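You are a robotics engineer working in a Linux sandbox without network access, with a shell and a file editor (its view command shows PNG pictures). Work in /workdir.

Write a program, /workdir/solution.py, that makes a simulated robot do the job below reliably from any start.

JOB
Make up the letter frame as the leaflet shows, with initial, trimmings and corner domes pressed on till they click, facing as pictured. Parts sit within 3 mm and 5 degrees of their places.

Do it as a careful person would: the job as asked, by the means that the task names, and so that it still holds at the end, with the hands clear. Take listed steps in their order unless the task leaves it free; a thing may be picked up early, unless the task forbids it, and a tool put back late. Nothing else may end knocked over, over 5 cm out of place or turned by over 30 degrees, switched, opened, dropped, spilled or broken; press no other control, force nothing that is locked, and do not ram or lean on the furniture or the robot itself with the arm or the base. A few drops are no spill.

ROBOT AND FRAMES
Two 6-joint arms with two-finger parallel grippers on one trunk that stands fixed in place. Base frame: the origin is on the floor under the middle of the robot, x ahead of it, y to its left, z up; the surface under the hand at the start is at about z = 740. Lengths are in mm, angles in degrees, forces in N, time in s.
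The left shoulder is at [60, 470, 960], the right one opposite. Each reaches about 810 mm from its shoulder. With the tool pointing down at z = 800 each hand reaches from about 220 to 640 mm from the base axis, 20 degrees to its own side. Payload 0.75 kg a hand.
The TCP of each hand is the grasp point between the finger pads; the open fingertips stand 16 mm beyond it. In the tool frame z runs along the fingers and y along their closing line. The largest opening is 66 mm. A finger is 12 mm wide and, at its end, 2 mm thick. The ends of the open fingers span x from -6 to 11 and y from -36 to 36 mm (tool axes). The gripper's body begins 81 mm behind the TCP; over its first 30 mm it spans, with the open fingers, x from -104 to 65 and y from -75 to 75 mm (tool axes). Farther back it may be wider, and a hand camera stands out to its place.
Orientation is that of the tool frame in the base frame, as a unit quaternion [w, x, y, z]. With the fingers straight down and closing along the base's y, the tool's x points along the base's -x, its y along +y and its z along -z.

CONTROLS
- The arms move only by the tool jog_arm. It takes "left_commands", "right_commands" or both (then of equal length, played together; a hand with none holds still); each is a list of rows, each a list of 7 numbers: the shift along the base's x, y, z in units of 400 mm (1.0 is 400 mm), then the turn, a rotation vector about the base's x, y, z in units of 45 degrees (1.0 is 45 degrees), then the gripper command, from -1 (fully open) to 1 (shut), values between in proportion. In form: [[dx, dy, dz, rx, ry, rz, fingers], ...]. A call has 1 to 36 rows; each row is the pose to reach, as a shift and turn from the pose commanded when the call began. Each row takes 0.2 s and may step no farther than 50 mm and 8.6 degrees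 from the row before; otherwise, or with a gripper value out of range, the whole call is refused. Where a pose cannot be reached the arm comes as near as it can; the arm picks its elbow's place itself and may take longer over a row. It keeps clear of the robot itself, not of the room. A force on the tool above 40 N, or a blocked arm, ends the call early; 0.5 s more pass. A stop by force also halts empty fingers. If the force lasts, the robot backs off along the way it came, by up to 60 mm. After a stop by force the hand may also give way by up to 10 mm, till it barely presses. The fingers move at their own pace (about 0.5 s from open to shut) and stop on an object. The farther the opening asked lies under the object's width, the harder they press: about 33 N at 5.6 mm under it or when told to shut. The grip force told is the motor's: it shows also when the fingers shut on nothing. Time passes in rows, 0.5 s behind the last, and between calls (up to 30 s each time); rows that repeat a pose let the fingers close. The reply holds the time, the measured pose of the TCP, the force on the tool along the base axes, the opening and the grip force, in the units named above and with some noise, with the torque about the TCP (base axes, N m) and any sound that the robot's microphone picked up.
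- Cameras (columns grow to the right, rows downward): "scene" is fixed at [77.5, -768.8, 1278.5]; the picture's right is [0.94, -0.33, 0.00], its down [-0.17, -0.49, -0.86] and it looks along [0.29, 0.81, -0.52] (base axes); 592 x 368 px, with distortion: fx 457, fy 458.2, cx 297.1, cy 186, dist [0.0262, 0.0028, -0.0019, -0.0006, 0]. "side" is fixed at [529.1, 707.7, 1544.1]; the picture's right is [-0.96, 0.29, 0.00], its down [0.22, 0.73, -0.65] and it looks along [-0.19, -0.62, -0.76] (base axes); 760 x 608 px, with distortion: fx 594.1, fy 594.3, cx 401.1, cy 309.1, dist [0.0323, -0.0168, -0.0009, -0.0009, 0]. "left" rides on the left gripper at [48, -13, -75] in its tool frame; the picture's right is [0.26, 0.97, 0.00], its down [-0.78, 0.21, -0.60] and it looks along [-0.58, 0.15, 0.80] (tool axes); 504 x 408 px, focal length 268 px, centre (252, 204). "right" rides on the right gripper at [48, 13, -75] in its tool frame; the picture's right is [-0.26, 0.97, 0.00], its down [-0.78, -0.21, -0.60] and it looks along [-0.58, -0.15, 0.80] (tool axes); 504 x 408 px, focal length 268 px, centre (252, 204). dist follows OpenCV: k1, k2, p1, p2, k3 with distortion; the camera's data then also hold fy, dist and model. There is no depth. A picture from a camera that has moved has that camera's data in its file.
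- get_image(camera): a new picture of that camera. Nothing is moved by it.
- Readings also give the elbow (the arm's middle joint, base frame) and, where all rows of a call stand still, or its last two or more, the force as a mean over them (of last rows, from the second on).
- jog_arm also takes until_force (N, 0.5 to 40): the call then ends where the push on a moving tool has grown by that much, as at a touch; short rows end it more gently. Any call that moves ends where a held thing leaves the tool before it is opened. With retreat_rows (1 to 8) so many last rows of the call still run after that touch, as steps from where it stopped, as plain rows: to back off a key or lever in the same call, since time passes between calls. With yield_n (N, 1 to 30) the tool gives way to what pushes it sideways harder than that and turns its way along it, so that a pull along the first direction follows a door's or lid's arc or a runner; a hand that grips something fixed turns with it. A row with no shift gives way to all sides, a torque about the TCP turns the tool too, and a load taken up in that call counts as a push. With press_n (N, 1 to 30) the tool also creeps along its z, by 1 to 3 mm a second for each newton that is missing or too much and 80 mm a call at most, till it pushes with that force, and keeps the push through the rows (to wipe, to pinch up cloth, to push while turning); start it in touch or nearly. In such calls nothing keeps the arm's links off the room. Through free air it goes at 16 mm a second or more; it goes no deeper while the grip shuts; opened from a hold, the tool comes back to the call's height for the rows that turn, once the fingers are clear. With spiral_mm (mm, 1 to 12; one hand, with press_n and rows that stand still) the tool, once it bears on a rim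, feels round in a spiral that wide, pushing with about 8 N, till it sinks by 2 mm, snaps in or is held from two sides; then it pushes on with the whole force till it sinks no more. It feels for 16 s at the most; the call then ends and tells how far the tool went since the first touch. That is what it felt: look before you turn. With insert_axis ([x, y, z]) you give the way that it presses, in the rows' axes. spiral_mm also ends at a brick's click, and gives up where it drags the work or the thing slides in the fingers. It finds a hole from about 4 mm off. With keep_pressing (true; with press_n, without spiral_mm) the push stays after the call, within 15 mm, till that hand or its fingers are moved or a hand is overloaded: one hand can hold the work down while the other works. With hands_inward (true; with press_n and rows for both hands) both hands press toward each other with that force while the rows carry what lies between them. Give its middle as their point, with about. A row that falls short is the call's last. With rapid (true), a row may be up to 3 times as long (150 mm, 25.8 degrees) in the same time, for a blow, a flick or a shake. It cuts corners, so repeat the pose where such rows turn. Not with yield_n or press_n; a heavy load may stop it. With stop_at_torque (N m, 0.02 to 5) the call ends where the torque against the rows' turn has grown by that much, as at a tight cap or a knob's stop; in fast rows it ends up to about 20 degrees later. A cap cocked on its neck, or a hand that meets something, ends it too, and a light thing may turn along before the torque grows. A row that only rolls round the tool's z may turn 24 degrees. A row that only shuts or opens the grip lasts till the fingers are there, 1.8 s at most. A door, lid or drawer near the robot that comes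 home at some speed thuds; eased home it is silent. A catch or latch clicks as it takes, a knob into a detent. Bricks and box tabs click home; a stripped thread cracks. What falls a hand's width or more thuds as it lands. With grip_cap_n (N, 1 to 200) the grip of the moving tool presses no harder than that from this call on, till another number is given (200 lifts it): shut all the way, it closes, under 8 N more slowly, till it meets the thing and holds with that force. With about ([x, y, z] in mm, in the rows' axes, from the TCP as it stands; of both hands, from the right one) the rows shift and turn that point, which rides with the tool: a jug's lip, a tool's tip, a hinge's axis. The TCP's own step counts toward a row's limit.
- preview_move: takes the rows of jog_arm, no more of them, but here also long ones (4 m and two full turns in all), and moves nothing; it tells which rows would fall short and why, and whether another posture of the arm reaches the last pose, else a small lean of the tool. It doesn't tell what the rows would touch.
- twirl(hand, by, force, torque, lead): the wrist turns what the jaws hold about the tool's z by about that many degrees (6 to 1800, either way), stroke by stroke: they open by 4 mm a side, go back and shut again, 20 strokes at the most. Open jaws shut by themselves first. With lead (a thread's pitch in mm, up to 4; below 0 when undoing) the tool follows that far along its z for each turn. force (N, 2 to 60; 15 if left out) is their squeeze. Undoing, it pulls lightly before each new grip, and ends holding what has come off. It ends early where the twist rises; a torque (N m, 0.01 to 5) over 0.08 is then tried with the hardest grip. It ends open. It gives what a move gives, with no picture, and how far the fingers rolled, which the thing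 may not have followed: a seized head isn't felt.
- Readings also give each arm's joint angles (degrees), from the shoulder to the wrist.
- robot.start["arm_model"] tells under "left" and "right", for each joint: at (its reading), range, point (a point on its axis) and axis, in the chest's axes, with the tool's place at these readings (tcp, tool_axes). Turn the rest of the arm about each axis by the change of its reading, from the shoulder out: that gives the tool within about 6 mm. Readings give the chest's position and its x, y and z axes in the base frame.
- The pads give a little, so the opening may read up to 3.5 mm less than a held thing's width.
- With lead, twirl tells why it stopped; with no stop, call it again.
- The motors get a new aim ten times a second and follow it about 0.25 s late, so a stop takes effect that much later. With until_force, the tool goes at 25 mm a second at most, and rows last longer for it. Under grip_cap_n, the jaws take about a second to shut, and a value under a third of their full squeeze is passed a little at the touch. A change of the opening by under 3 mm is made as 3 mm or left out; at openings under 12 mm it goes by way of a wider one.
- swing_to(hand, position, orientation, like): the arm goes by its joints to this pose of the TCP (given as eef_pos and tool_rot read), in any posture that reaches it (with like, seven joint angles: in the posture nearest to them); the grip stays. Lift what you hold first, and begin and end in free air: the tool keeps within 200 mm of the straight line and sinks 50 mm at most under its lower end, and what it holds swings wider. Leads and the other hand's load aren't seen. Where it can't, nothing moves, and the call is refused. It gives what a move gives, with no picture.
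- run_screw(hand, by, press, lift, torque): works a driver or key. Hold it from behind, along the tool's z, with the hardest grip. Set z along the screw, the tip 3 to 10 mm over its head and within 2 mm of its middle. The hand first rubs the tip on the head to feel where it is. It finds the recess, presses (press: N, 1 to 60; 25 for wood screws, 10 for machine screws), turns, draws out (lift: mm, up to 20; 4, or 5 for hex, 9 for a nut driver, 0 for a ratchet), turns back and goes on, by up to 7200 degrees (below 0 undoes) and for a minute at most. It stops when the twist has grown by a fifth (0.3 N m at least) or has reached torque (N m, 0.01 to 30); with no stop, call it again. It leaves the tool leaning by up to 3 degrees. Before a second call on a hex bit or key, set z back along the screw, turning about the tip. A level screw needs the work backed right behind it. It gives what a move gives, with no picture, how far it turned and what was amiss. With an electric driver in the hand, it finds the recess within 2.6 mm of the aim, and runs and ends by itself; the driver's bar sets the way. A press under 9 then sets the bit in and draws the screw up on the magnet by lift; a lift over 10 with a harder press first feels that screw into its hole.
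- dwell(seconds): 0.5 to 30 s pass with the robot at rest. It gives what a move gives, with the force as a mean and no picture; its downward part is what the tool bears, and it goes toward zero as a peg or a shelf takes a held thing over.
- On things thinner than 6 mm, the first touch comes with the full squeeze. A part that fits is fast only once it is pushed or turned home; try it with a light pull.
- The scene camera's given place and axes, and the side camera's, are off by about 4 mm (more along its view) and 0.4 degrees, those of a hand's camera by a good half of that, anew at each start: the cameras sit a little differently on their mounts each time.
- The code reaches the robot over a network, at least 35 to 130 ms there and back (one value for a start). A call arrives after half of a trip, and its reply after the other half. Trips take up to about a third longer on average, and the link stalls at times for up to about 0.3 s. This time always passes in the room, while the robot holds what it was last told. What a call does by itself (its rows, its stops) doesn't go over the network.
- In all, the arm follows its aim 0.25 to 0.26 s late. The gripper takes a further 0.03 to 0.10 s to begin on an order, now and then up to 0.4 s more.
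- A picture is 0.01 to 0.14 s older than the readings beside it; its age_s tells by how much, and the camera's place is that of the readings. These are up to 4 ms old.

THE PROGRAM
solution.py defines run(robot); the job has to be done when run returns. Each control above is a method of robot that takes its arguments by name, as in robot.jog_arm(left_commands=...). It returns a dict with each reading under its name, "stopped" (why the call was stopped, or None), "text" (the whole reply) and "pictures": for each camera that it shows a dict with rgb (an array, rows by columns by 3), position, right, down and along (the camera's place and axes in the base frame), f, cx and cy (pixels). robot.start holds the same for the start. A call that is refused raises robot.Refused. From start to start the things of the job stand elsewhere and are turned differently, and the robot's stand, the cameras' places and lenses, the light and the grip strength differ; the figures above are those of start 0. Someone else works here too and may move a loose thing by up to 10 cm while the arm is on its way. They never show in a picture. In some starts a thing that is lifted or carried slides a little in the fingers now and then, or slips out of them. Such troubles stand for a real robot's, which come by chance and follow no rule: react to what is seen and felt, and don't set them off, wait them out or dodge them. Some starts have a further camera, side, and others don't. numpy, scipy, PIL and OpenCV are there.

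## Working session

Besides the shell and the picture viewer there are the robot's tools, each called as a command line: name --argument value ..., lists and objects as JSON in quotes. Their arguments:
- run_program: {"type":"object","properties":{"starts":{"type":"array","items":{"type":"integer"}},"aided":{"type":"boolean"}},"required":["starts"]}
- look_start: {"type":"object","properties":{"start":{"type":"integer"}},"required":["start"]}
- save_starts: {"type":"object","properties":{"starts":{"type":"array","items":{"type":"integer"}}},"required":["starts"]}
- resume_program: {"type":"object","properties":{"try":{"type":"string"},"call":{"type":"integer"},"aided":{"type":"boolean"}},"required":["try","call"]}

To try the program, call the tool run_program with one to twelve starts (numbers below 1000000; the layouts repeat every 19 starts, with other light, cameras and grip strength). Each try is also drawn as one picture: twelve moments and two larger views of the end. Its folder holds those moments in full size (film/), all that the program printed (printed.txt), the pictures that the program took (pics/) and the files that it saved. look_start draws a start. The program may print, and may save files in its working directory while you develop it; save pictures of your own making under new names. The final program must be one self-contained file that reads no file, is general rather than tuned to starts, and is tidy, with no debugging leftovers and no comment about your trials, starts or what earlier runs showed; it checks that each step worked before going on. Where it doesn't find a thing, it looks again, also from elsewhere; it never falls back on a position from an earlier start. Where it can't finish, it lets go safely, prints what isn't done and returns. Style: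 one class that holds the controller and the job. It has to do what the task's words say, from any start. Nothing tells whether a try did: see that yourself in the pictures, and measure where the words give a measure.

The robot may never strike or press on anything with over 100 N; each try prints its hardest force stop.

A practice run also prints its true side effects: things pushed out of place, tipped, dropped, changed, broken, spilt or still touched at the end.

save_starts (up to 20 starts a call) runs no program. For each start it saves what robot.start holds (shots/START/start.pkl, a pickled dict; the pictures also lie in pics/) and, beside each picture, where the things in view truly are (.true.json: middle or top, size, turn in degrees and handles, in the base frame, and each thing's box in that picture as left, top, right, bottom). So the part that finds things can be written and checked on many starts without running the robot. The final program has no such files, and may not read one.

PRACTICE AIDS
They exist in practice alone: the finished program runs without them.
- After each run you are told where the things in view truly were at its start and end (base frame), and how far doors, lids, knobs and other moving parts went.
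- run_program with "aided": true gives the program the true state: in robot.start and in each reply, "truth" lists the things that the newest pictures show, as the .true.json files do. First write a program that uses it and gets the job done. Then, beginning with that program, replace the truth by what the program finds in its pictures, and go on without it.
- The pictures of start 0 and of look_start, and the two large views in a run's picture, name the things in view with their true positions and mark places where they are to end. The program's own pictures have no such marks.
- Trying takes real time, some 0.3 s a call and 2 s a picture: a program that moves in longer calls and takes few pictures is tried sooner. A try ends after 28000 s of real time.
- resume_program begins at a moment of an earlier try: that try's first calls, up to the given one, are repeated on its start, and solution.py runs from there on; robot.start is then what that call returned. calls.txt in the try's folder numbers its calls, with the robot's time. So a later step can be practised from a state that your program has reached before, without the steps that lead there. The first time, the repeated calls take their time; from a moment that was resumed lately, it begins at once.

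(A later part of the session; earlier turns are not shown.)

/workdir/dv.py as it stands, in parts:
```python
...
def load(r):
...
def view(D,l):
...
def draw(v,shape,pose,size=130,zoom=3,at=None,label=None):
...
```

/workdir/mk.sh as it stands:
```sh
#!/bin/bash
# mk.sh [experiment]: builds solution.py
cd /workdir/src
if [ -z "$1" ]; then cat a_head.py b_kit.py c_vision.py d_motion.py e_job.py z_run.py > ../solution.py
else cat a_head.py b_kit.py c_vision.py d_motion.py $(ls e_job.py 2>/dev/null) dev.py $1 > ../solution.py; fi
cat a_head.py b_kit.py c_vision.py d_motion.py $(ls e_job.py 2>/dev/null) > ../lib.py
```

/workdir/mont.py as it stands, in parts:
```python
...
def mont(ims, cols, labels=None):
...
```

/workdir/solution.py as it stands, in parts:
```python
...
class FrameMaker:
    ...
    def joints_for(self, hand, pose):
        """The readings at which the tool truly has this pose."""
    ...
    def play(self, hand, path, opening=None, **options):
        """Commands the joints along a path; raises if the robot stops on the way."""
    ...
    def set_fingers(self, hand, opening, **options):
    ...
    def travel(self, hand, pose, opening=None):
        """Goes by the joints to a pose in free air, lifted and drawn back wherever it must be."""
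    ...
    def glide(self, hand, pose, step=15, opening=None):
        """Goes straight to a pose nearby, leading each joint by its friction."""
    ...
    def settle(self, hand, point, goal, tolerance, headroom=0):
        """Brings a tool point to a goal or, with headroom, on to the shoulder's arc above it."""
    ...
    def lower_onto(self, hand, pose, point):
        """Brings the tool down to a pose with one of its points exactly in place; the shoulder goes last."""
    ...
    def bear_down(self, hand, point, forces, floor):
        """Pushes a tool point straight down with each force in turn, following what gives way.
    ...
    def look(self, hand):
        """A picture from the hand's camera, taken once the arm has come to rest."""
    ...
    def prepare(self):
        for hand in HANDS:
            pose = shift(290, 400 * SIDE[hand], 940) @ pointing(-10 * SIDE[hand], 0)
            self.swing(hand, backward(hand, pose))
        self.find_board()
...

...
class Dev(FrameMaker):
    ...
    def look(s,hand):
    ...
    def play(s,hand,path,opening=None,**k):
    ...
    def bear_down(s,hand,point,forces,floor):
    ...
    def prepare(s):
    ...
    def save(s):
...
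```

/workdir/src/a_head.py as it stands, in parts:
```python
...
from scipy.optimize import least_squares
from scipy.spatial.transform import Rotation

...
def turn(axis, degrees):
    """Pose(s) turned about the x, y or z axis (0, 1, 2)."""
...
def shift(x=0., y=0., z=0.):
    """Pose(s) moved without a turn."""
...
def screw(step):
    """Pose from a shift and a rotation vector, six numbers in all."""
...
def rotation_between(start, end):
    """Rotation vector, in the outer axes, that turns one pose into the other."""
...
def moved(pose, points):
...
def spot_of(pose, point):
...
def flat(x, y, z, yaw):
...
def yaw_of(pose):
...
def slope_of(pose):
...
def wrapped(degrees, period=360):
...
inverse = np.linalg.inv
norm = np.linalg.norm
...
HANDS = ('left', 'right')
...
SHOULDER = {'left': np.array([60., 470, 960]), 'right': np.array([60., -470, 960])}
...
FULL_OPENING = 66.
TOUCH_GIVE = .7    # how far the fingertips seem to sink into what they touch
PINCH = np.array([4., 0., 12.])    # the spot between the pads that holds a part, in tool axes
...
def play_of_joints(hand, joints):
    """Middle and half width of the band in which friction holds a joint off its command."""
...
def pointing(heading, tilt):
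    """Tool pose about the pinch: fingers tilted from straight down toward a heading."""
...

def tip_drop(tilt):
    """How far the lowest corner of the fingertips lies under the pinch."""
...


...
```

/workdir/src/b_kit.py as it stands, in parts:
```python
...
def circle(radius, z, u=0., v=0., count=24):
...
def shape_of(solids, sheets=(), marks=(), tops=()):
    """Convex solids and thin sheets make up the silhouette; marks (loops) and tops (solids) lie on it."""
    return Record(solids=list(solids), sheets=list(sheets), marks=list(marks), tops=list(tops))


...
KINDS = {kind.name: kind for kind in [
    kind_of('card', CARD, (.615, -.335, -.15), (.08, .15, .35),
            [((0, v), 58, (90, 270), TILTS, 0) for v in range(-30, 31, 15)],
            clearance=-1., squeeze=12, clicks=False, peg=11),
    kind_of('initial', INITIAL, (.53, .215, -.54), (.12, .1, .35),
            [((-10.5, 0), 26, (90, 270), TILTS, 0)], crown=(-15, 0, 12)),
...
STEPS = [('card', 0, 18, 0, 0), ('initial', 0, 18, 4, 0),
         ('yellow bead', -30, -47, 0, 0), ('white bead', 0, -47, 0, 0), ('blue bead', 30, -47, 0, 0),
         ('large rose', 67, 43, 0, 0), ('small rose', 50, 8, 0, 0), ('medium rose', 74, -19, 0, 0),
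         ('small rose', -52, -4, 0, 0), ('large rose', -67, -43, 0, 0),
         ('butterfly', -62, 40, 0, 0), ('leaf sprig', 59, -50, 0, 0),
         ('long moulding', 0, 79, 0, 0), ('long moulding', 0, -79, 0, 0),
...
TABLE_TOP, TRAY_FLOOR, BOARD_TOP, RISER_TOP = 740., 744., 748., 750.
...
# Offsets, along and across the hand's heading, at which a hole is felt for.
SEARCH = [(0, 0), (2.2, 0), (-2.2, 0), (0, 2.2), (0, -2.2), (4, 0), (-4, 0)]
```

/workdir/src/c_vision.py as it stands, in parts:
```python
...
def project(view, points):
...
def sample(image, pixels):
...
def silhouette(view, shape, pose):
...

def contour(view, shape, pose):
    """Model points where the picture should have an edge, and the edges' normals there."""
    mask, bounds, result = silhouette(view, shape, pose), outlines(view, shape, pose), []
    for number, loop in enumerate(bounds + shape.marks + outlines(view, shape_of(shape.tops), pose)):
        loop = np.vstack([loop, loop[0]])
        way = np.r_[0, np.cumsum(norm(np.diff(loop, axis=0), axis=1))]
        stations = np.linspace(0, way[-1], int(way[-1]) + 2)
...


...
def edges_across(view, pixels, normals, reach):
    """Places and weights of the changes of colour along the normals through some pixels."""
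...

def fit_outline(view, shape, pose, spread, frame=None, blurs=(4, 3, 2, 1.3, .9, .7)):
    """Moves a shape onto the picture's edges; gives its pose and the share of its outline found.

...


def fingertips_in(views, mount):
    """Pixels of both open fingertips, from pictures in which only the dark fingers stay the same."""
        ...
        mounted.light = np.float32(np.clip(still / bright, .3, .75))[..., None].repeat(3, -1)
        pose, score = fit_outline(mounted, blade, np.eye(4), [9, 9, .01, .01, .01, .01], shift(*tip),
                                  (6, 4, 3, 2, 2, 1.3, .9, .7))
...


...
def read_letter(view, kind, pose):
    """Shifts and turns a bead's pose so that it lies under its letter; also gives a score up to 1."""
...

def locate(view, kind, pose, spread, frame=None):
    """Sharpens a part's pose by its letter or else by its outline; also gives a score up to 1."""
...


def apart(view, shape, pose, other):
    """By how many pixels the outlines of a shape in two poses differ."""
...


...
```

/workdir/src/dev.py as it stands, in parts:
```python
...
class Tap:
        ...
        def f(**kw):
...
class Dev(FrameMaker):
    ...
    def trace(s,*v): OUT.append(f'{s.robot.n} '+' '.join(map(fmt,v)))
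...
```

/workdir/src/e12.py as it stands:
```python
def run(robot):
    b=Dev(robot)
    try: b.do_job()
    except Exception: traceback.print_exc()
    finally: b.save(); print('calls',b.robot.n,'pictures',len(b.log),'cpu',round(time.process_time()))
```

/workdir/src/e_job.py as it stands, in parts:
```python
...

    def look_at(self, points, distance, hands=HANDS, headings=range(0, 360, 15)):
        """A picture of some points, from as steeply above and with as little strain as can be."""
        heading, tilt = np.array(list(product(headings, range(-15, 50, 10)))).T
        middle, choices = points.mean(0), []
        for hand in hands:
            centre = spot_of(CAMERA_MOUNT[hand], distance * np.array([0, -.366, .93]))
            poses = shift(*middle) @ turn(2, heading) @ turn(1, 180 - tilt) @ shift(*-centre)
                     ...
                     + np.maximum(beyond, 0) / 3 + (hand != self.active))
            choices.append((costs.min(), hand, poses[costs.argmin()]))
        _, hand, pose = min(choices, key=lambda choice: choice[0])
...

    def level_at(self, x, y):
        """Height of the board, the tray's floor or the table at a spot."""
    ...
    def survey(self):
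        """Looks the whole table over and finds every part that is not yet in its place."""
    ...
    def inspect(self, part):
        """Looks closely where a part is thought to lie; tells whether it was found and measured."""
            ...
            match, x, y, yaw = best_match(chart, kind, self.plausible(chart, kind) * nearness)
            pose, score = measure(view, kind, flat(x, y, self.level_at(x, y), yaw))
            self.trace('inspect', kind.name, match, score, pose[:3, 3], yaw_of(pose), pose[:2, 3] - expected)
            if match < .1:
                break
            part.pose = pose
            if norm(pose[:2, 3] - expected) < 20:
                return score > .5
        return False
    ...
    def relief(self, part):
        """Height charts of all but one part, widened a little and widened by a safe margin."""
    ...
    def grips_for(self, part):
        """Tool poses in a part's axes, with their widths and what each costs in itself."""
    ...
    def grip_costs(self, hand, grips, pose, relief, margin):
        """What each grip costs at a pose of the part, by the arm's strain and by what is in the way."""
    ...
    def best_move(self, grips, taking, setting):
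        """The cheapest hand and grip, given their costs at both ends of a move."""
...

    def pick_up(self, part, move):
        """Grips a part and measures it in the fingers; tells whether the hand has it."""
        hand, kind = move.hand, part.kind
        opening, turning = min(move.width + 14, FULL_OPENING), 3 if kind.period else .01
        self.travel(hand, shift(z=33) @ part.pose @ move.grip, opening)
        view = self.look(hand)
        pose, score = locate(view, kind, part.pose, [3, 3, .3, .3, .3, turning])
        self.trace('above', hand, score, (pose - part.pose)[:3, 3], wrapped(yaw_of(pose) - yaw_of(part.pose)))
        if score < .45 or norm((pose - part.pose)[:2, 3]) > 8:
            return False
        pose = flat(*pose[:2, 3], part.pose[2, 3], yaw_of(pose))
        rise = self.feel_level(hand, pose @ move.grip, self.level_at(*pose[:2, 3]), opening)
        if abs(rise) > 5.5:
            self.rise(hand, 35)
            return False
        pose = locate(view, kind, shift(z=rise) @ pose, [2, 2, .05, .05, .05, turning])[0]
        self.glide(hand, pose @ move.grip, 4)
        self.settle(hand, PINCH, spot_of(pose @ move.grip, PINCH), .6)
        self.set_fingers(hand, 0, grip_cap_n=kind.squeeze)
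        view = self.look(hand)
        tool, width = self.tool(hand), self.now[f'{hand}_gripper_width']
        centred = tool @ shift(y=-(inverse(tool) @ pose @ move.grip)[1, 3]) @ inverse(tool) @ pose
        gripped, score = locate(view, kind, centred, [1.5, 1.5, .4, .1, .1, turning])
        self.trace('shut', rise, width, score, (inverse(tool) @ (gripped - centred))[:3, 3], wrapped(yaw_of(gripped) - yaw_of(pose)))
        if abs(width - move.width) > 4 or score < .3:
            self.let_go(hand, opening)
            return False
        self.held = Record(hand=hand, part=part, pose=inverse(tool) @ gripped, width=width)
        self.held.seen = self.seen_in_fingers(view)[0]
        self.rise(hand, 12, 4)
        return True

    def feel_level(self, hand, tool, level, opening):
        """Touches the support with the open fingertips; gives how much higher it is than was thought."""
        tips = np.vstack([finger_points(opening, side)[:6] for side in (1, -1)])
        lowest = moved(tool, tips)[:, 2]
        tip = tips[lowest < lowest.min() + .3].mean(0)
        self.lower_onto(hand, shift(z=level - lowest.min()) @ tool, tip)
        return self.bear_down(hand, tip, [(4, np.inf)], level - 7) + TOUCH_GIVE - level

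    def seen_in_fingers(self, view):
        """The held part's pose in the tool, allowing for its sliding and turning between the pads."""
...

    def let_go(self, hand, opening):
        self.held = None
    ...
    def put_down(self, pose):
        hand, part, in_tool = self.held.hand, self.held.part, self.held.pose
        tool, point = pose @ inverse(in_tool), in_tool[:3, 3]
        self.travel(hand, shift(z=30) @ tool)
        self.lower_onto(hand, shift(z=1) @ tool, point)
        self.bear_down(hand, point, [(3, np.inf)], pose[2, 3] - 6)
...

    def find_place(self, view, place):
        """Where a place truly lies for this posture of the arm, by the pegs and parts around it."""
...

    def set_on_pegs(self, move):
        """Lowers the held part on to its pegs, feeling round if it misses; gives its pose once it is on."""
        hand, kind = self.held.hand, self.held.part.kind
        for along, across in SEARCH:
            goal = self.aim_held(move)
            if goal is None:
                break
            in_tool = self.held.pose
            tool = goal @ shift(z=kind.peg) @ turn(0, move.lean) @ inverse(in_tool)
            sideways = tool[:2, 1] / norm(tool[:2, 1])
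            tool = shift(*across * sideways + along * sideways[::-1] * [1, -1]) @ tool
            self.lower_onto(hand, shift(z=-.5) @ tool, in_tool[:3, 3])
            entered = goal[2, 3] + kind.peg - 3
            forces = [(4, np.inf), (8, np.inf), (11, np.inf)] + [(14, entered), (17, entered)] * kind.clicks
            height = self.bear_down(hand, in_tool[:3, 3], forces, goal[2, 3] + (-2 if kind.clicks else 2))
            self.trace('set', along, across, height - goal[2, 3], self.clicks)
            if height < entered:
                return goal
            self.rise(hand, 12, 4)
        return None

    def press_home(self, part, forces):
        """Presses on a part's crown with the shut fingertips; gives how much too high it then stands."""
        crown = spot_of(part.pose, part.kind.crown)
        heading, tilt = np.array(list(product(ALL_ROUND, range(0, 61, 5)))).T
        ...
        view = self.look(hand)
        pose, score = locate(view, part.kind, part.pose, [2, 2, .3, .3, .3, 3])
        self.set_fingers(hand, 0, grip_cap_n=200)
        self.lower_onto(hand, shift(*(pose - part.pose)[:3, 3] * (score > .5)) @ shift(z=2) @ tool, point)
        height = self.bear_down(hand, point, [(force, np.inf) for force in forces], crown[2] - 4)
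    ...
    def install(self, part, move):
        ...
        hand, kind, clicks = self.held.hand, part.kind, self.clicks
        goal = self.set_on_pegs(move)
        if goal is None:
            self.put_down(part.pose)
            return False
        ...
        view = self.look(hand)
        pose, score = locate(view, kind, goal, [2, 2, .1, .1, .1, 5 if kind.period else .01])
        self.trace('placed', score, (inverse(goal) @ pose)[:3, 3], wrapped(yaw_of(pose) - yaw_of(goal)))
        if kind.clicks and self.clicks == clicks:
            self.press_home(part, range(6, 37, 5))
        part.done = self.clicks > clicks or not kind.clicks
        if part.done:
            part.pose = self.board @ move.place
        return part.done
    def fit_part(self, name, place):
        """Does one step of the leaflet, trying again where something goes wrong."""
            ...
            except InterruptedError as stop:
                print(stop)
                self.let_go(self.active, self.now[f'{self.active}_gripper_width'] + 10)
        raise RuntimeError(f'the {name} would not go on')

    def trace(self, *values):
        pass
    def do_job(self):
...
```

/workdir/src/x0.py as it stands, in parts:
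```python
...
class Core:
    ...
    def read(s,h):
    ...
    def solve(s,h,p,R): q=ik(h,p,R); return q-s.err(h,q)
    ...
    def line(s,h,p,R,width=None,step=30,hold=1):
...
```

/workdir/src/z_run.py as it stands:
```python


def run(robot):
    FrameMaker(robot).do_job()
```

```bash
cd /workdir; python3 - <<'E'
import re
p='src/c_vision.py'; s=open(p).read()
s=s.replace('''def contour(view, shape, pose):
    """Model points where the picture should have an edge, and the edges' normals there."""
''','''def contour(view, shape, pose):
    """Model points where the picture should have an edge, and the edges' normals there."""
    if shape.edges is not None:
        shown = sample(view.clear, project(view, moved(pose, shape.edges[:, :3]))) > 0
        return np.hsplit(shape.edges[shown], [3])
''')
s=s.replace('''def fit_outline(view''','''def traced(view, shape, pose):
    """The shape with the very edges that a picture shows on it, to follow it by in later pictures."""
    shades = np.log(view.image + 10)
    slopes = np.stack([cv2.Sobel(shades, -1, 1, 0), cv2.Sobel(shades, -1, 0, 1)], -1)
    slopes = np.take_along_axis(slopes, norm(slopes, axis=-1).argmax(-1)[..., None, None], 2)[:, :, 0]
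    edges = cv2.Canny(*np.int16(100 * np.moveaxis(slopes, -1, 0)), 20, 35, L2gradient=True)
    rows, columns = np.nonzero(edges * view.clear * cv2.dilate(silhouette(view, shape, pose), np.ones((5, 5))))
    normals = slopes[rows, columns] / norm(slopes[rows, columns], axis=1, keepdims=True)
    pixels = np.c_[columns, rows, 0 * rows][:, :2] * 1.
    places, weights = edges_across(view, pixels, normals, 2)
    weights = weights * (abs(places) < 1)
    pixels = pixels + normals * ((places * weights).sum(1) / (weights.sum(1) + 1e-6))[:, None]
    camera = inverse(pose) @ view.pose
    rays = np.c_[(pixels - view.centre) / view.focal, np.ones(len(pixels))] @ camera[:3, :3].T
    depths = []
    for piece in shape.solids + shape.sheets:
        planes = ConvexHull(np.vstack([piece, piece - [0, 0, .5]])).equations
        rates = rays @ planes[:, :3].T
        crossings = -(planes @ camera[:, 3]) / (rates + 1e-9)
        entry, leaving = np.where(rates < 0, crossings, 0).max(1), np.where(rates > 0, crossings, 1e4).min(1)
        depths.append(np.minimum(entry, (entry + leaving) / 2) + 1e4 * np.maximum(np.ceil(entry - leaving), 0))
    points = camera[:3, 3] + rays * (np.min(depths, 0) % 1e4)[:, None]
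    return Record(**{**vars(shape), 'edges': np.c_[points, normals][weights.sum(1) > .5]})


def fit_outline(view''')
s=s.replace('''def apart(view''','''def follow(view, shape, pose, spread, frame):
    """Finds a traced shape again after it may have slid or turned; also gives a score up to 1."""
    moves = [np.zeros(6)] + [step * np.array(spread) * axis for axis in np.eye(6)[np.array(spread) > 1]
                             for step in (-3, -2, -1, 1, 2, 3)]
    fits = [fit_outline(view, shape, frame @ screw(move) @ inverse(frame) @ pose, spread, frame, (2, 1.3, .9, .7))
            for move in moves]
    return max(fits, key=lambda fit: fit[1])


def apart(view''')
open(p,'w').write(s)
p='src/b_kit.py'; s=open(p).read()
s=s.replace("marks=list(marks), tops=list(tops))","marks=list(marks), tops=list(tops), edges=None)")
open(p,'w').write(s)
p='src/a_head.py'; s=open(p).read()
s=s.replace("from scipy.spatial.transform","from scipy.spatial import ConvexHull\nfrom scipy.spatial.transform").replace("TOUCH_GIVE = .7","TOUCH_GIVE = .2")
open(p,'w').write(s)
E
./mk.sh e12.py; cat > t45.py <<'E'
from tru import *
import re
ims=[]
for r in ['020_start33','020_start38']:
    D=load(r); L=D['log']; T=open(f'runs/{r}/trace.txt').read()
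    for i,l in enumerate(L):
        if l['tag']!='pick_up' or L[i-1]['tag']!='pick_up' or l['w']<5: continue
        k=KINDS[l['name']]; va,vs=view(D,L[i-1]),view(D,l); t0=time.time()
        rise=float(re.search(rf"\n{l['n']} shut (\S+)",T)[1])-.5
        p0=min([p for n,p,d in L[i-1]['parts'] if n==k.name and p is not None],key=lambda p:norm(p[:3,3]-va.tool[:3,3]))
        turning=3 if k.period else .01
        pose=locate(va,k,p0,[3,3,.3,.3,.3,turning])[0]; pose=flat(*pose[:2,3],p0[2,3],yaw_of(pose))
        pose=locate(va,k,shift(z=rise)@pose,[2,2,.01,.01,.01,turning])[0]
        tool=vs.tool; spot=np.array([-10.5,0,0]) if k.name=='initial' else np.zeros(3)
        if 'moulding' in k.name: spot=np.array([(inverse(pose)@tool)[0,3],0,0])
        cen=tool@shift(y=-spot_of(inverse(tool)@pose,spot)[1])@inverse(tool)@pose
        def fr(tool): return flat(*spot_of(tool,PINCH),np.degrees(np.arctan2(tool[1,1],tool[0,1]))-90)
        def rel(a,b,f): return np.r_[(inverse(f)@(b-a))[:3,3],f[:3,:3].T@rotation_between(a,b)]
        def ty(m,v):
            c=[x for x in m['truth'] if tname(x)==k.name and norm(np.array(x['centre'])-v.tool[:3,3])<100]
            if not c: return np.nan
            x=min(c,key=lambda x:norm(np.array(x['centre'])-spot_of(v.tool,PINCH))); return x['yaw']
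        sh=traced(va,k.shape,pose); g,sc=follow(vs,sh,cen,[1.1,.7,.01,.01,.01,3 if k.period else .01],fr(tool))
        o=f"{l['n']} {k.name[:9]:9} {len(sh.edges):4} {sc:.2f} {rel(cen,g,fr(tool))[[0,1,5]].round(1)} true {wrapped(ty(l,vs)-ty(L[i-1],va)):.0f}"
        sh=traced(vs,k.shape,g); h=inverse(tool)@g; j=i+1
        if l['n'] in(576,1083,298,1642,1245,1003,1004,1005,444): ims.append(draw(vs,sh,g,size=130,zoom=2.3))
        while L[j]['tag']=='aim_held' and j<i+4:
            v=view(D,L[j]); g2,sc=follow(v,sh,v.tool@h,[.3,.05,1.5,.1,3,4 if k.period else .01],fr(v.tool))
            o+=f" | {sc:.2f} {rel(v.tool@h,g2,fr(v.tool))[[0,2,4,5]].round(1)}"; j+=1
        print(o,f'{time.time()-t0:.1f}s')
cv2.imwrite('v/a.png',mont(ims,4))
E
python3 t45.py
```

```text
181 card       649 0.44 [-0.1  0.1  0.1] true 0 0.3s
224 card       511 0.57 [ 2.3 -0.1  0.2] true 0 | 0.66 [ 0. -0.  0. -0.] 0.4s
264 initial   1689 0.64 [ 1.  -0.5  1.1] true 1 0.5s
298 initial   1239 0.72 [-2.8  0.2 -4.5] true -4 | 0.73 [ 0.1 -0.  -0.3 -0.1] 0.8s
358 yellow be  268 0.62 [ 1.   0.1 -0. ] true nan | 0.62 [-0.1  0.2 -1.4 -0.5] 0.6s
426 white bea  303 0.69 [0.8 0.  0.6] true nan | 0.79 [-0.2  0.3 -0.9  1.1] | 0.79 [-0.2  0.2  0.3  0.1] | 0.81 [-0.2  0.1  1.3 -0.3] 0.8s
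587 white bea  306 0.63 [ 1.4 -0.3 -0.7] true nan | 0.80 [-0.2  0.3 -1.   1.2] 0.6s
677 blue bead  253 0.57 [ 1.3 -0.4  0.8] true nan | 0.73 [-0.3  0.4 -0.4  1. ] 0.6s
751 large ros  943 0.41 [ 0.5 -0.2 -0.5] true 0 | 0.55 [-0.1  0.1 -0.   0.1] 0.6s
807 small ros  718 0.48 [0.5 0.2 0.8] true 0 | 0.63 [-0.3  0.   0.4 -0.1] | 0.63 [ 0.  -0.1  0.5  0.7] | 0.61 [ 0.1 -0.1  0.6  0.7] 0.9s
932 medium ro  845 0.48 [-0.2 -0.2 -2.1] true -1 | 0.65 [ 0.1 -0.  -0.1 -0.1] 0.6s
991 small ros  690 0.68 [ 0.6 -0.2  0.6] true 0 0.3s
1047 small ros  628 0.44 [ 1.3  0.2 -0.3] true 0 | 0.57 [ 0.  -0.  -0.  -0.1] 0.4s
1087 large ros  897 0.37 [ 1.2 -0.1  1.7] true 1 | 0.46 [-0.  -0.   0.   0.1] | 0.48 [-0.1  0.1 -0.3  0.4] 0.8s
1301 leaf spri  551 0.37 [ 3.7 -0.8  2.9] true 1 0.2s
1346 leaf spri  643 0.74 [-2.  -0.1  7. ] true 0 | 0.59 [-0.2 -0.1  1.4 -6.2] 0.2s
1386 long moul  953 0.59 [0.4 0.1 0.3] true 0 | 0.56 [ 0.   0.4 -0.3  0.2] 0.9s
1427 long moul  971 0.62 [-0.3  0.2 -0. ] true 0 | 0.58 [ 0.  -0.2 -0.2 -0. ] 0.8s
1480 short mou  782 0.58 [-0.8 -0.1  0.1] true 0 | 0.54 [-0.1  0.1  0.1  0.1] 0.7s
1513 short mou  876 0.58 [-0.1  0.1 -0.1] true 0 0.5s
1573 short mou  611 0.59 [-0.1  0.   0.2] true 0 | 0.60 [ 0.1 -0.  -0.  -0. ] 0.6s
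1620 corner do  161 0.58 [-0.6  0.  -0. ] true -1 0.1s
1656 corner do  124 0.66 [ 0.5 -0.1  0. ] true 0 | 0.63 [ 0.   0.1 -0.8  0. ] 0.2s
1737 corner do  147 0.73 [-0.5  0.1 -0. ] true 0 | 0.65 [ 0.1 -0.1  0.2  0. ] | 0.60 [-0.9  1.3  6.8  0. ] | 0.59 [-1.   1.8  6.9 -0. ] 0.3s
1825 corner do  148 0.68 [ 0.9 -0.1  0. ] true 0 | 0.56 [-0.  -0.9  0.4  0. ] | 0.52 [-0.3 -0.9  3.8 -0. ] | 0.57 [-0.9 -0.4  7.3  0. ] 0.3s
1918 corner do  160 0.56 [ 1.  -0.1  0. ] true 0 | 0.63 [-0.   0.1 -1.4  0. ] 0.2s
1983 corner do  166 0.56 [ 0.5 -0.2  0. ] true 0 | 0.49 [-0.5  1.5 -1.1  0. ] 0.2s
168 card       472 0.55 [0.2 0.  0. ] true 0 0.3s
233 card       328 0.57 [ 0.3  0.8 -0.2] true 0 | 0.66 [-0.1  0.1 -0.  -0.1] 0.4s
271 initial   1637 0.72 [ 1.   0.2 -1.2] true -1 | 0.75 [ 0.   0.2  0.2 -0.4] 1.1s
324 yellow be  247 0.58 [ 0.5 -0.3  3. ] true nan 0.5s
444 white bea  345 0.65 [ 1.2 -0.1  0.6] true nan | 0.80 [-0.1  0.1 -0.4 -0.1] 0.5s
502 blue bead  275 0.61 [0.2 0.1 0.7] true nan | 0.85 [-0.  -0.   0.1 -0.6] 0.6s
576 large ros 1150 0.44 [0.8 0.1 0.4] true 0 | 0.47 [-0.1 -0.   0.5  9.3] 0.7s
625 small ros  786 0.62 [0.2 0.4 1.7] true 0 | 0.67 [-0.2  0.2 -0.1  0.1] 0.6s
669 small ros  790 0.61 [-0.3  0.1 -1.2] true -1 | 0.65 [-0.   0.  -0.1 -0.4] 0.6s
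705 small ros  816 0.62 [ 0.8  0.2 -0.2] true -1 | 0.66 [-0.   0.  -0.2 -0.4] 0.6s
740 small ros  808 0.59 [0.3 0.2 0.2] true 0 | 0.65 [-0.   0.  -0.2 -0.4] 0.5s
788 medium ro  874 0.69 [ 0.2  0.  -0.5] true 0 | 0.79 [ 0.1 -0.1  0.   0.1] 0.7s
833 small ros  763 0.63 [ 0.3 -0.2 -0.2] true 0 0.3s
876 small ros  616 0.60 [ 0.4 -0.1 -0.7] true 0 | 0.59 [-0.2  0.3 -0.1  0.1] 0.4s
927 large ros  976 0.42 [0.7 0.1 0.2] true 0 | 0.55 [ 0.   0.  -0.5 -0.1] 0.6s
969 butterfly  711 0.38 [ 0.5  0.6 -4.2] true nan 0.6s
1005 butterfly  638 0.38 [ 0.2 -1.2  2.5] true nan | 0.58 [-0.1 -0.   0.3 -0. ] 0.7s
1043 leaf spri  654 0.56 [ 1.6 -0.2 -0.4] true 0 0.2s
1083 leaf spri  467 0.37 [ 1.7 -0.  -0.4] true -5 | 0.87 [ 0.1  0.1 -1.   0.3] 0.3s
1131 long moul  970 0.69 [ 0.2  0.  -0.1] true 0 | 0.72 [-0.   0.  -0.2 -0. ] 0.7s
1179 long moul 1005 0.62 [ 0.4 -0.1  0.1] true 1 | 0.50 [ 0.   0.  -0.2  0. ] | 0.50 [-0.   0.   0.6 -0. ] 0.9s
1245 short mou  815 0.63 [ 0.1 -0.2  0.1] true 0 | 0.67 [-0.1  0.3 -0.3  0. ] | 0.66 [-0.   0.3 -0.6  0.2] | 0.65 [-0.1  0.   0.   0.3] 0.9s
1380 short mou 1123 0.66 [-0.7 -0.1 -0. ] true 0 | 0.57 [ 0.  -0.  -0.1 -0. ] 0.8s
1436 corner do  159 0.48 [ 1.8 -0.   0. ] true 0 | 0.43 [-0.1 -0.2  1.   0. ] 0.2s
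1504 corner do  205 0.66 [-0.7 -0.   0. ] true 0 | 0.79 [-0.1  0.2 -0.9  0. ] | 0.79 [ 0.6  4.  -5.4 -0. ] 0.2s
1576 corner do  184 0.66 [0.3 0.1 0. ] true -1 | 0.71 [-0.   0.4 -1.8 -0. ] | 0.64 [ 0.   3.9 -1.5 -0. ] 0.2s
1642 corner do  202 0.73 [ 0.4  0.  -0. ] true 0 | 0.64 [-0.1 -1.7 -1.4  0. ] 0.2s
1686 corner do  198 0.62 [0.5 0.  0. ] true 1 | 0.69 [ 0.1  0.3 -2.3  0. ] | 0.62 [ 0.7  3.   0.2 -0. ] 0.2s
1746 corner do  175 0.74 [-0.3 -0.   0. ] true 1 | 0.62 [-0.   0.1 -0.7  0. ] 0.2s
1893 corner do  186 0.62 [ 0.1  0.2 -0. ] true 0 | 0.66 [ 0.  -1.8 -0.4  0. ] 0.2s
1935 corner do  172 0.66 [0.1 0.2 0. ] true 0 | 0.74 [ 0.3 -0.1 -1.  -0. ] 0.2s
2004 corner do  153 0.70 [-0.5  0.   0. ] true 0 | 0.78 [-0.3  1.4 -0.4  0. ] 0.2s
```

```bash
cd /workdir; cat > t46.py <<'E'
from tru import *
D=load('020_start38'); L=D['log']
i=[j for j,l in enumerate(L) if l['n']==576][0]; vs,v=view(D,L[i]),view(D,L[i+1]); h=L[i+1]['held'][1]; k=KINDS['large rose']
def fr(tool): return flat(*spot_of(tool,PINCH),np.degrees(np.arctan2(tool[1,1],tool[0,1]))-90)
def rel(a,b,f): return np.r_[(inverse(f)@(b-a))[:3,3],f[:3,:3].T@rotation_between(a,b)]
sh=traced(vs,k.shape,vs.tool@h)
for ac in (.05,1):
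  for y in range(0,22,3):
    g,sc=fit_outline(v,sh,v.tool@h@turn(2,y),[.3,ac,1.5,.1,3,4],fr(v.tool),(2,1.3,.9,.7)); print(ac,y,round(sc,2),rel(v.tool@h,g,fr(v.tool)))
g,sc=follow(v,sh,v.tool@h,[.3,.9,1.5,.1,3,4],fr(v.tool))
cv2.imwrite('v/a.png',np.hstack([draw(vs,sh,vs.tool@h,size=110,zoom=5),draw(v,sh,g,size=110,zoom=5)]))
E
python3 t46.py
```

```text
0.05 0 0.42 [ 0.11  0.02 -0.37 -0.01  0.48  3.71]
0.05 3 0.44 [ 0.12  0.02 -0.27 -0.03  0.22  6.42]
0.05 6 0.47 [-0.06  0.01 -0.09 -0.03  0.45  8.49]
0.05 9 0.47 [-0.1  -0.01 -0.04 -0.05  0.51  8.85]
0.05 12 0.47 [-0.11 -0.03 -0.05 -0.06  0.64  9.23]
0.05 15 0.45 [-0.1  -0.04 -0.09 -0.04  0.84 10.71]
0.05 18 0.42 [-0.05 -0.02 -0.06 -0.08  0.73 14.74]
0.05 21 0.38 [-0.   -0.01 -0.22 -0.08  0.98 18.84]
1 0 0.42 [ 0.13  0.02 -0.38 -0.01  0.45  3.65]
1 3 0.44 [ 0.15  0.   -0.3  -0.04  0.22  6.44]
1 6 0.47 [-0.01 -0.04 -0.14 -0.04  0.47  8.35]
1 9 0.47 [-0.05 -0.05 -0.08 -0.06  0.52  8.79]
1 12 0.47 [-0.07 -0.07 -0.07 -0.07  0.61  9.15]
1 15 0.45 [-0.03 -0.1  -0.15 -0.05  0.86 10.53]
1 18 0.42 [-0.03 -0.03 -0.1  -0.07  0.78 14.72]
1 21 0.38 [-0.03  0.   -0.16 -0.09  0.93 19.04]
```

View /workdir/v/a.png

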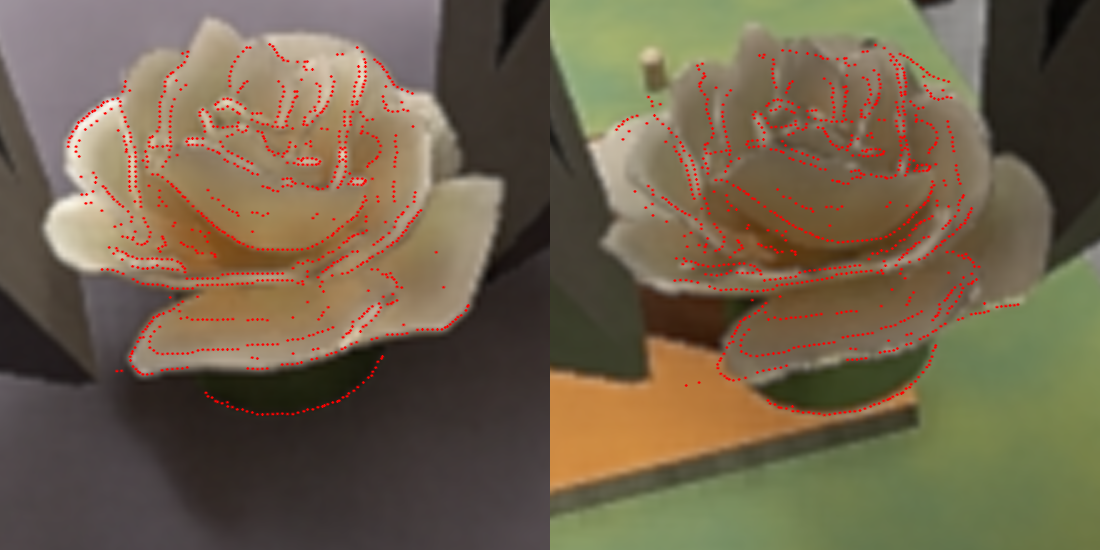

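```bash
cd /workdir; cp -r src src_v1; python3 - <<'E'
p='src/c_vision.py'; s=open(p).read()
a=s.index('def fit_outline(view'); b=s.index('def fingertips_in')
s=s[:a]+'''def fit_outline(views, shape, pose, spread, frame=None, blurs=(4, 3, 2, 1.3, .9, .7)):
    """Moves a shape onto the edges in some pictures; gives its pose and the share of its outline found.

    The spread tells how far it may shift and turn along the axes of a frame, or along its own.
    """
    frame = pose if frame is None else frame
    relative, step, spread = inverse(frame) @ pose, np.zeros(6), np.array(spread, float)
    for blur in blurs:
        poses, found = np.array([frame @ screw(step + probe) @ relative for probe in .1 * np.eye(7, 6, -1)]), []
        for view in views:
            points, normals = contour(view, shape, poses[0])
            if len(points) < 12:
                return pose, 0.
            pixels = project(view, moved(poses, points))
            found.append((((pixels[1:] - pixels[0]) * normals).sum(-1).T / .1 * spread,
                          *edges_across(view, pixels[0], normals, np.ceil(2.5 * blur))))
        rates, places, weights = map(np.vstack, zip(*found))
        change = np.zeros(6)
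        for _ in range(3):
            likely = weights * np.exp(-.5 * ((places - (rates @ change)[:, None]) / blur) ** 2)
            trust = 3 / (1 + len(rates) / 100) / (likely.sum(1) + .15)
            change = np.linalg.solve(rates.T * (trust * likely.sum(1)) @ rates + np.eye(6),
                                     rates.T @ (trust * (likely * places).sum(1)) - step / spread)
        step = step + change * spread
    return frame @ screw(step) @ relative, likely.max(1).mean()


'''+s[b:]
s=s.replace("fit_outline(mounted, blade","fit_outline([mounted], blade")
s=s.replace("pixels = np.c_[columns, rows, 0 * rows][:, :2] * 1.","pixels = np.c_[columns, rows]")
a=s.index('def locate(view')
s=s[:a]+'''def best_fit(views, shape, starts, *arguments):
    return max((fit_outline(views, shape, start, *arguments) for start in starts), key=lambda fit: fit[1])


def locate(view, kind, pose, leeway):
    """Sharpens where a level part lies, by its letter or its outline; also gives a score up to 1."""
    if kind.letter:
        return read_letter(view, kind, pose)
    starts = shift([0, 1.5, -1.5, 0, 0], [0, 0, 0, 1.5, -1.5]) @ pose
    return best_fit([view], kind.shape, starts, [leeway, leeway, .01, .01, .01, 4 if kind.period else .01])


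def follow(view, shape, pose, spread, frame):
    """Finds a traced shape again after it may have slid or turned; also gives a score up to 1."""
    moves = [step * axis for axis in np.diag(spread) if axis.max() > 1 for step in (-3, -2, -1, 1, 2, 3)]
    starts = [frame @ screw(move) @ inverse(frame) @ pose for move in [np.zeros(6)] + moves]
    return best_fit([view], shape, starts, spread, frame, (2, 1.3, .9, .7))


def measure(view, kind, pose):
    """Fits a level part whose place is known roughly and whose facing may be unknown."""
    yaws = range(0, 360, 18 if kind.size < 100 and kind.period and not kind.letter else 360)
    levels = (0, RISER_TOP - TABLE_TOP) if kind.name == 'card' else [0]
    starts = [pose @ flat(0, 0, z, yaw) for z in levels for yaw in yaws]
    fits = [(*fit_outline([view], kind.shape, start, [5, 5, 1, .3, .3, 12]), start[2, 3]) for start in starts]
    pose, score, level = max(fits, key=lambda fit: fit[1])
    if kind.letter:
        pose, score = read_letter(view, kind, pose)
    return flat(*pose[:2, 3], level, yaw_of(pose)), score
'''
open(p,'w').write(s)

p='src/a_head.py'; s=open(p).read()
s=s.replace('''def tip_drop(''','''def pinch_frame(tool):
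    """Level axes at a tool's pinch: x along its heading, y along the fingers' closing line."""
    return flat(*spot_of(tool, PINCH), yaw_of(tool @ turn(2, 90)) - 90)


def tip_drop(''')
open(p,'w').write(s)

p='src/b_kit.py'; s=open(p).read()
s=s.replace("SEARCH = [(0, 0), (2.2, 0), (-2.2, 0), (0, 2.2), (0, -2.2), (4, 0), (-4, 0)]",
"SEARCH = [(0, 0), (1.7, 0), (-1.7, 0), (.5, 1.7), (.5, -1.7), (3.4, 0), (-3.4, 0)]")
open(p,'w').write(s)

p='src/e_job.py'; s=open(p).read()
s=s.replace('''            pose, score = measure(view, kind, flat(x, y, self.level_at(x, y), yaw))
            self.trace('inspect', kind.name, match, score, pose[:3, 3], yaw_of(pose), pose[:2, 3] - expected)
            if match < .1:
                break
''','''            if match < .1:
                (x, y), yaw = expected, yaw_of(part.pose)
            pose, score = measure(view, kind, flat(x, y, self.level_at(x, y), yaw))
            self.trace('inspect', kind.name, match, score, pose[:3, 3], yaw_of(pose), pose[:2, 3] - expected)
''')
a=s.index('    def pick_up('); b=s.index('    def feel_level(')
s=s[:a]+'''    def pick_up(self, part, move):
        """Finds a level part from just above it, feels its support and grips it; tells whether it has it."""
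        hand, kind, opening = move.hand, part.kind, min(move.width + 14, FULL_OPENING)
        self.travel(hand, shift(z=33) @ part.pose @ move.grip, opening)
        view = self.look(hand)
        pose, score = locate(view, kind, part.pose, 3)
        self.trace('above', hand, score, (pose - part.pose)[:2, 3], wrapped(yaw_of(pose) - yaw_of(part.pose)))
        if score < .45 or norm((pose - part.pose)[:2, 3]) > 8:
            return False
        rise = self.feel_level(hand, pose @ move.grip, self.level_at(*pose[:2, 3]), opening)
        self.trace('rise', rise)
        if abs(rise) > 5.5:
            self.rise(hand, 35)
            return False
        return self.grip(part, move, locate(view, kind, shift(z=rise) @ pose, 2)[0])

    def grip(self, part, move, pose):
        """Shuts the fingers on a part, follows how that moves it, and lifts it; tells whether it is held."""
        hand, kind, opening = move.hand, part.kind, self.opening[move.hand]
        self.glide(hand, pose @ move.grip, 4)
        self.settle(hand, PINCH, spot_of(pose @ move.grip, PINCH), .6)
        edges = traced(self.look(hand), kind.shape, pose)
        self.set_fingers(hand, 0, grip_cap_n=kind.squeeze)
        view = self.look(hand)
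        tool, width = self.tool(hand), self.now[f'{hand}_gripper_width']
        centred = shift(*-(inverse(tool) @ pose @ move.grip)[1, 3] * tool[:3, 1]) @ pose
        gripped, score = follow(view, edges, centred, [1.1, .7, .01, .01, .01, 3 if kind.period else .01],
                                pinch_frame(tool))
        self.trace('shut', width, score, (inverse(pinch_frame(tool)) @ (gripped - centred))[:2, 3], wrapped(yaw_of(gripped) - yaw_of(pose)))
        if abs(width - move.width) > 4 or score < .25:
            self.let_go(hand, opening)
            return False
        in_tool = inverse(tool) @ gripped
        self.held = Record(hand=hand, part=part, pose=in_tool, first_pose=in_tool, width=width,
                           edges=traced(view, kind.shape, gripped))
        self.rise(hand, 12, 4)
        return True

'''+s[b:]
a=s.index('    def seen_in_fingers('); b=s.index('    def let_go(')
s=s[:a]+'''    def check_hold(self):
        """Follows the held part's sliding in the fingers; tells whether its pose is still well known."""
        held, kind = self.held, self.held.part.kind
        view, tool = self.look(held.hand), self.tool(held.hand)
        frame, first = pinch_frame(tool), tool @ held.first_pose
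        pose, score = follow(view, held.edges, first, [.3, .05, 1.5, .1, 3, 4 if kind.period else .01], frame)
        _, tipped, turned = frame[:3, :3].T @ rotation_between(first, pose)
        self.trace('hover', score, (inverse(frame) @ (pose - first))[[0, 2], 3], tipped, turned, self.now[f'{held.hand}_gripper_width'])
        if self.now[f'{held.hand}_gripper_width'] < held.width - 6:
            raise InterruptedError(f'the {kind.name} slipped out of the fingers')
        if score > .3:
            held.pose = inverse(tool) @ pose
        return score > .3 and abs(tipped) < 10 and abs(turned) < 3 and norm((pose - first)[:3, 3]) < 4

'''+s[b:]
s=s.replace('''        hand, part, in_tool = self.held.hand, self.held.part, self.held.pose
        tool, point = pose @ inverse(in_tool), in_tool[:3, 3]
        self.travel(hand, shift(z=30) @ tool)
''','''        hand, part = self.held.hand, self.held.part
        self.travel(hand, shift(z=30) @ pose @ inverse(self.held.pose))
        self.check_hold()
        tool, point = pose @ inverse(self.held.pose), self.held.pose[:3, 3]
''')
a=s.index('    def find_place('); b=s.index('    def press_home(')
s=s[:a]+'''    def set_on_pegs(self, move):
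        """Lowers the held part on to its pegs, feeling round if it misses; tells whether it is on."""
        held, goal = self.held, self.board @ move.place
        hand, kind = held.hand, held.part.kind
        over = goal @ shift(z=kind.peg) @ turn(0, move.lean)
        self.travel(hand, shift(z=28) @ over @ inverse(held.pose))
        top = over[2, 3]
        entered, way = top - 3 if kind.clicks or move.lean else goal[2, 3] + 4, 0
        forces = [(4, np.inf), (8, np.inf), (11, np.inf)] + [(14, entered), (17, entered)] * kind.clicks
        for along, across in SEARCH:
            if not self.check_hold():
                break
            tool, point = over @ inverse(held.pose), held.pose[:3, 3]
            self.lower_onto(hand, shift(*pinch_frame(tool)[:3, :3] @ [way * along, across, -.5]) @ tool, point)
            self.trace('at', (inverse(pinch_frame(tool)) @ np.r_[spot_of(self.tool(hand), point) - over[:3, 3], 0])[:3])
            height = self.bear_down(hand, point, forces, goal[2, 3] + (-1.5 if kind.clicks else 1.5))
            self.trace('set', way * along, across, height - goal[2, 3], self.clicks)
            if height < entered:
                return True
            way = way or (-1 if height > top - .5 else 1)
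            self.rise(hand, top + 9 - height, 4)
        return False

'''+s[b:]
s=s.replace("locate(view, part.kind, part.pose, [2, 2, .3, .3, .3, 3])","locate(view, part.kind, part.pose, 2)")
s=s.replace("self.lower_onto(hand, shift(*(pose - part.pose)[:3, 3] * (score > .5)) @ shift(z=2) @ tool, point)","self.lower_onto(hand, shift(z=2) @ tool, point)")
s=s.replace('''        goal = self.set_on_pegs(move)
        if goal is None:
''','''        goal = self.board @ move.place
        if not self.set_on_pegs(move):
''').replace("locate(view, kind, goal, [2, 2, .1, .1, .1, 5 if kind.period else .01])","locate(view, kind, goal, 2)")
s=s.replace('''            self.press_home(part, range(6, 37, 5))
''','''            self.press_home(part, range(6, 37, 5))
            pose, score = locate(self.look(self.active), kind, goal, 2)
            self.trace('after', score, (inverse(goal) @ pose)[:2, 3], wrapped(yaw_of(pose) - yaw_of(goal)))
''')
s=s.replace('''                print(stop)
''','''                print(stop)
                if self.held:
                    x, y, _ = spot_of(self.tool(self.held.hand), PINCH)
                    part.pose = flat(x, y, self.level_at(x, y), yaw_of(self.tool(self.held.hand) @ self.held.pose))
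''')
s=s.replace("def look_at(self, points, distance, hands=HANDS, headings=range(0, 360, 15)):","def look_at(self, points, distance, headings=range(0, 360, 15), unlike=()):")
s=s.replace("for hand in hands:\n            centre","for hand in HANDS:\n            centre")
s=s.replace('''            choices.append((costs.min(), hand''','''            for other in unlike:
                rays = [(pose[..., :3, 3] - middle) / distance for pose in (cameras.pose, other.pose)]
                costs += 10 * np.exp(-(norm(rays[0] - rays[1], axis=1) / .6) ** 2)
            choices.append((costs.min(), hand''')
s=s.replace('''as little strain as can be."""
        heading''','''as little strain as can be.

        Given earlier views, it is taken from another side than those.
        """
        heading''')
open(p,'w').write(s)
E
cat > src/e14.py <<'E'
def drops(s):
    rng=np.random.default_rng(1)
    s.parts = [Record(kind=KINDS[name], pose=None, done=False, regrips=0) for name, *_ in STEPS]
    s.survey()
    # turning a snapped rose
    name,*pl=STEPS[6]; s.fit_part(name,flat(*pl)); part=[p for p in s.parts if p.done][0]
    grips=s.grips_for(part); rel=s.relief(part); c={h:s.grip_costs(h,grips,part.pose,rel,14) for h in HANDS}; move=s.best_move(grips,c,c); h=move.hand
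    tool=part.pose@move.grip; s.travel(h,shift(z=33)@tool,move.width+14); s.lower_onto(h,tool,PINCH); s.set_fingers(h,0,grip_cap_n=22); s.look(h)
    t0=s.tool(h); s.glide(h,part.pose@turn(2,12)@inverse(part.pose)@t0,2); s.trace('twisted',rotation_between(t0,s.tool(h)),s.now[h+'_moment']); s.let_go(h,move.width+8)
    pose,score=measure(s.look(h),part.kind,part.pose); s.trace('turned by',score,yaw_of(pose)-yaw_of(part.pose),[x for x in s.truth or [] if x['name']==name])
    for idx,tip in ((0,0),(2,0),(3,50),(5,0),(8,45),(10,0),(11,0),(16,0),(17,50),(7,0),(9,0),(4,0),(18,0),(1,0),(14,0)):
        name,*pl=STEPS[idx]; place=flat(*pl); s.tag=name; s.trace('=====',name)
        part=min([p for p in s.parts if p.kind.name==name and not p.done and not p.regrips],key=lambda p:norm((p.pose-s.board@place)[:2,3]))
        try:
            if not s.inspect(part): continue
            grips=s.grips_for(part); rel=s.relief(part); c={h:s.grip_costs(h,grips,part.pose,rel,14) for h in HANDS}; move=s.best_move(grips,c,c); h=move.hand
            if not s.pick_up(part,move): continue
            tl=180-slope_of(move.grip); tgt=spot_of(s.board@place,(0,0,0)); nat=np.degrees(np.arctan2(*(tgt-SHOULDER[h])[1::-1]))
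            far=shift(*tgt)@shift(z=50)@pointing(nat,tl+tip); away=(s.tool(h)-far)[:3,3]*[1,1,0]; away*=60/norm(away)
            s.travel(h,shift(*away)@far); s.check_hold(); s.held=None
            path=[s.joints_for(h,shift(*away*f)@far) for f in (.6,.2,-.2,-.6)]; path=[q+play_of_joints(h,q)[0] for q in path]
            if tip: s.play(h,path[:2]); s.play(h,[s.aim[h]]*3,move.width+16)
            else: s.play(h,path,move.width+16)
        except InterruptedError as e: s.trace('stop',e)
        part.regrips=1; s.held=None; s.play(h,[s.aim[h]]*3,66); s.rise(h,15)
        p=spot_of(s.tool(h),PINCH); V=[]; pts=moved(flat(*(tgt[:2]+away[:2]*.3),752,0),circle(part.kind.size/2,0))
        for k in range(3):
            V.append(s.look_at(pts,140+.6*part.kind.size,unlike=V))
            if k==0:
                T=[x for x in s.truth or [] if part.kind.name.split()[-1] in x['name']]; s.trace('truth',[(x['name'],x['centre'],x['tilt']) for x in T if x['centre'][1]>s.board[1,3]-150])
        part.pose=flat(*tgt[:2],748,0)
def run(robot):
    b=Dev(robot)
    try:
        b.prepare()
        if abs(b.board[0,3]-440)<20 and b.board[1,3]<0: drops(b)
        else: b.prepare=lambda:0; b.do_job()
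    except Exception: traceback.print_exc()
    finally: b.save(); print('calls',b.robot.n,'pictures',len(b.log),'cpu',round(time.process_time()))
E
./mk.sh e14.py; python3 -c "import solution"; python3 -m pyflakes solution.py 2>/dev/null | head; cat > t47.py <<'E'
from tru import *
for r in ['020_start33','020_start38']:
    D=load(r); L=D['log']; seen=set()
    for l in L:
        if l['tag']=='inspect' and l['name'] in('butterfly','initial','card','leaf sprig') and l['name'] not in seen:
            seen.add(l['name']); k=KINDS[l['name']]; p=[p for n,p,d in l['parts'] if n==k.name][0]; t=time.time(); v=view(D,l)
            pose,sc=measure(v,k,p); print(l['n'],k.name,p[:3,3],yaw_of(p),pose[:3,3],yaw_of(pose),sc,time.time()-t,[(x['centre'],x['yaw']) for x in l['truth'] if tname(x)==k.name])
            print(locate(v,k,pose,2)[1],follow(v,traced(v,k.shape,pose),pose,[1.1,.7,.01,.01,.01,3],pinch_frame(v.tool))[1])
E
python3 t47.py
```

```text
163 card [358.  94. 740.] -148.3979398450851 [359.07  93.57 750.  ] -155.83663834463627 0.859816969212509 0.04961895942687988 [([361.0, 96.0, 752.0], 25.0)]
0.8612984245612683 0.946574144533556
244 initial [380. -46. 740.] -12.551774123839795 [379.24 -45.58 740.  ] -8.904423758458714 0.5683048453991125 0.32152438163757324 [([383.0, -43.0, 746.0], -8.0)]
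0.5840887327208207 0.9290178146647753
1143 butterfly [ 586. -312.  744.] -136.63567127230144 [ 585.86 -310.08  744.  ] -126.1230773224589 0.6581379417133605 0.516643762588501 []
0.6475988789920406 0.7545466175990543
1276 leaf sprig [ 586. -196.  744.] -36.08710789876429 [ 587.46 -194.12  744.  ] -40.837549015014645 0.717715570137829 0.2535433769226074 [([600.0, -195.0, 753.0], -40.0)]
0.7265373285288625 0.8062384741579455
143 card [264. 158. 740.] -1.4520647375052829 [263.92 156.45 750.  ] -3.9118922917822507 0.8677084224357154 0.03803253173828125 [([265.0, 158.0, 752.0], -4.0)]
0.8632174456952594 0.9234790411564933
252 initial [280. -50. 740.] -106.6523352986332 [281.32 -50.04 740.  ] -108.14609289713881 0.7027592836031367 0.31447696685791016 [([283.0, -49.0, 746.0], -108.0)]
0.684590209498312 0.9205641435702209
950 butterfly [ 462. -302.  744.] -136.63567127230144 [ 461.73 -300.25  744.  ] -132.03948220974056 0.7062877488599286 0.5061776638031006 []
0.6744978924048272 0.7670449350944015
1026 leaf sprig [ 474. -188.  744.] -36.08710789876429 [ 476.33 -184.92  744.  ] -47.15653449453529 0.7896895156924154 0.24100732803344727 [([484.0, -190.0, 753.0], -47.0)]
0.8030978722178144 0.840910475473745
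```

```bash
cd /workdir; sed -i 's/18 if kind.size < 100 and kind.period/18 if kind.size < 150 and kind.period/' src/c_vision.py; ./mk.sh e14.py; python3 t47.py | grep card
```

```text
163 card [358.  94. 740.] -148.3979398450851 [359.08  93.6  750.  ] 24.17028313662182 0.888135507029994 0.5225825309753418 [([361.0, 96.0, 752.0], 25.0)]
143 card [264. 158. 740.] -1.4520647375052829 [263.91 156.44 750.  ] -3.9077243583153547 0.8738628084616034 0.6736018657684326 [([265.0, 158.0, 752.0], -4.0)]
```

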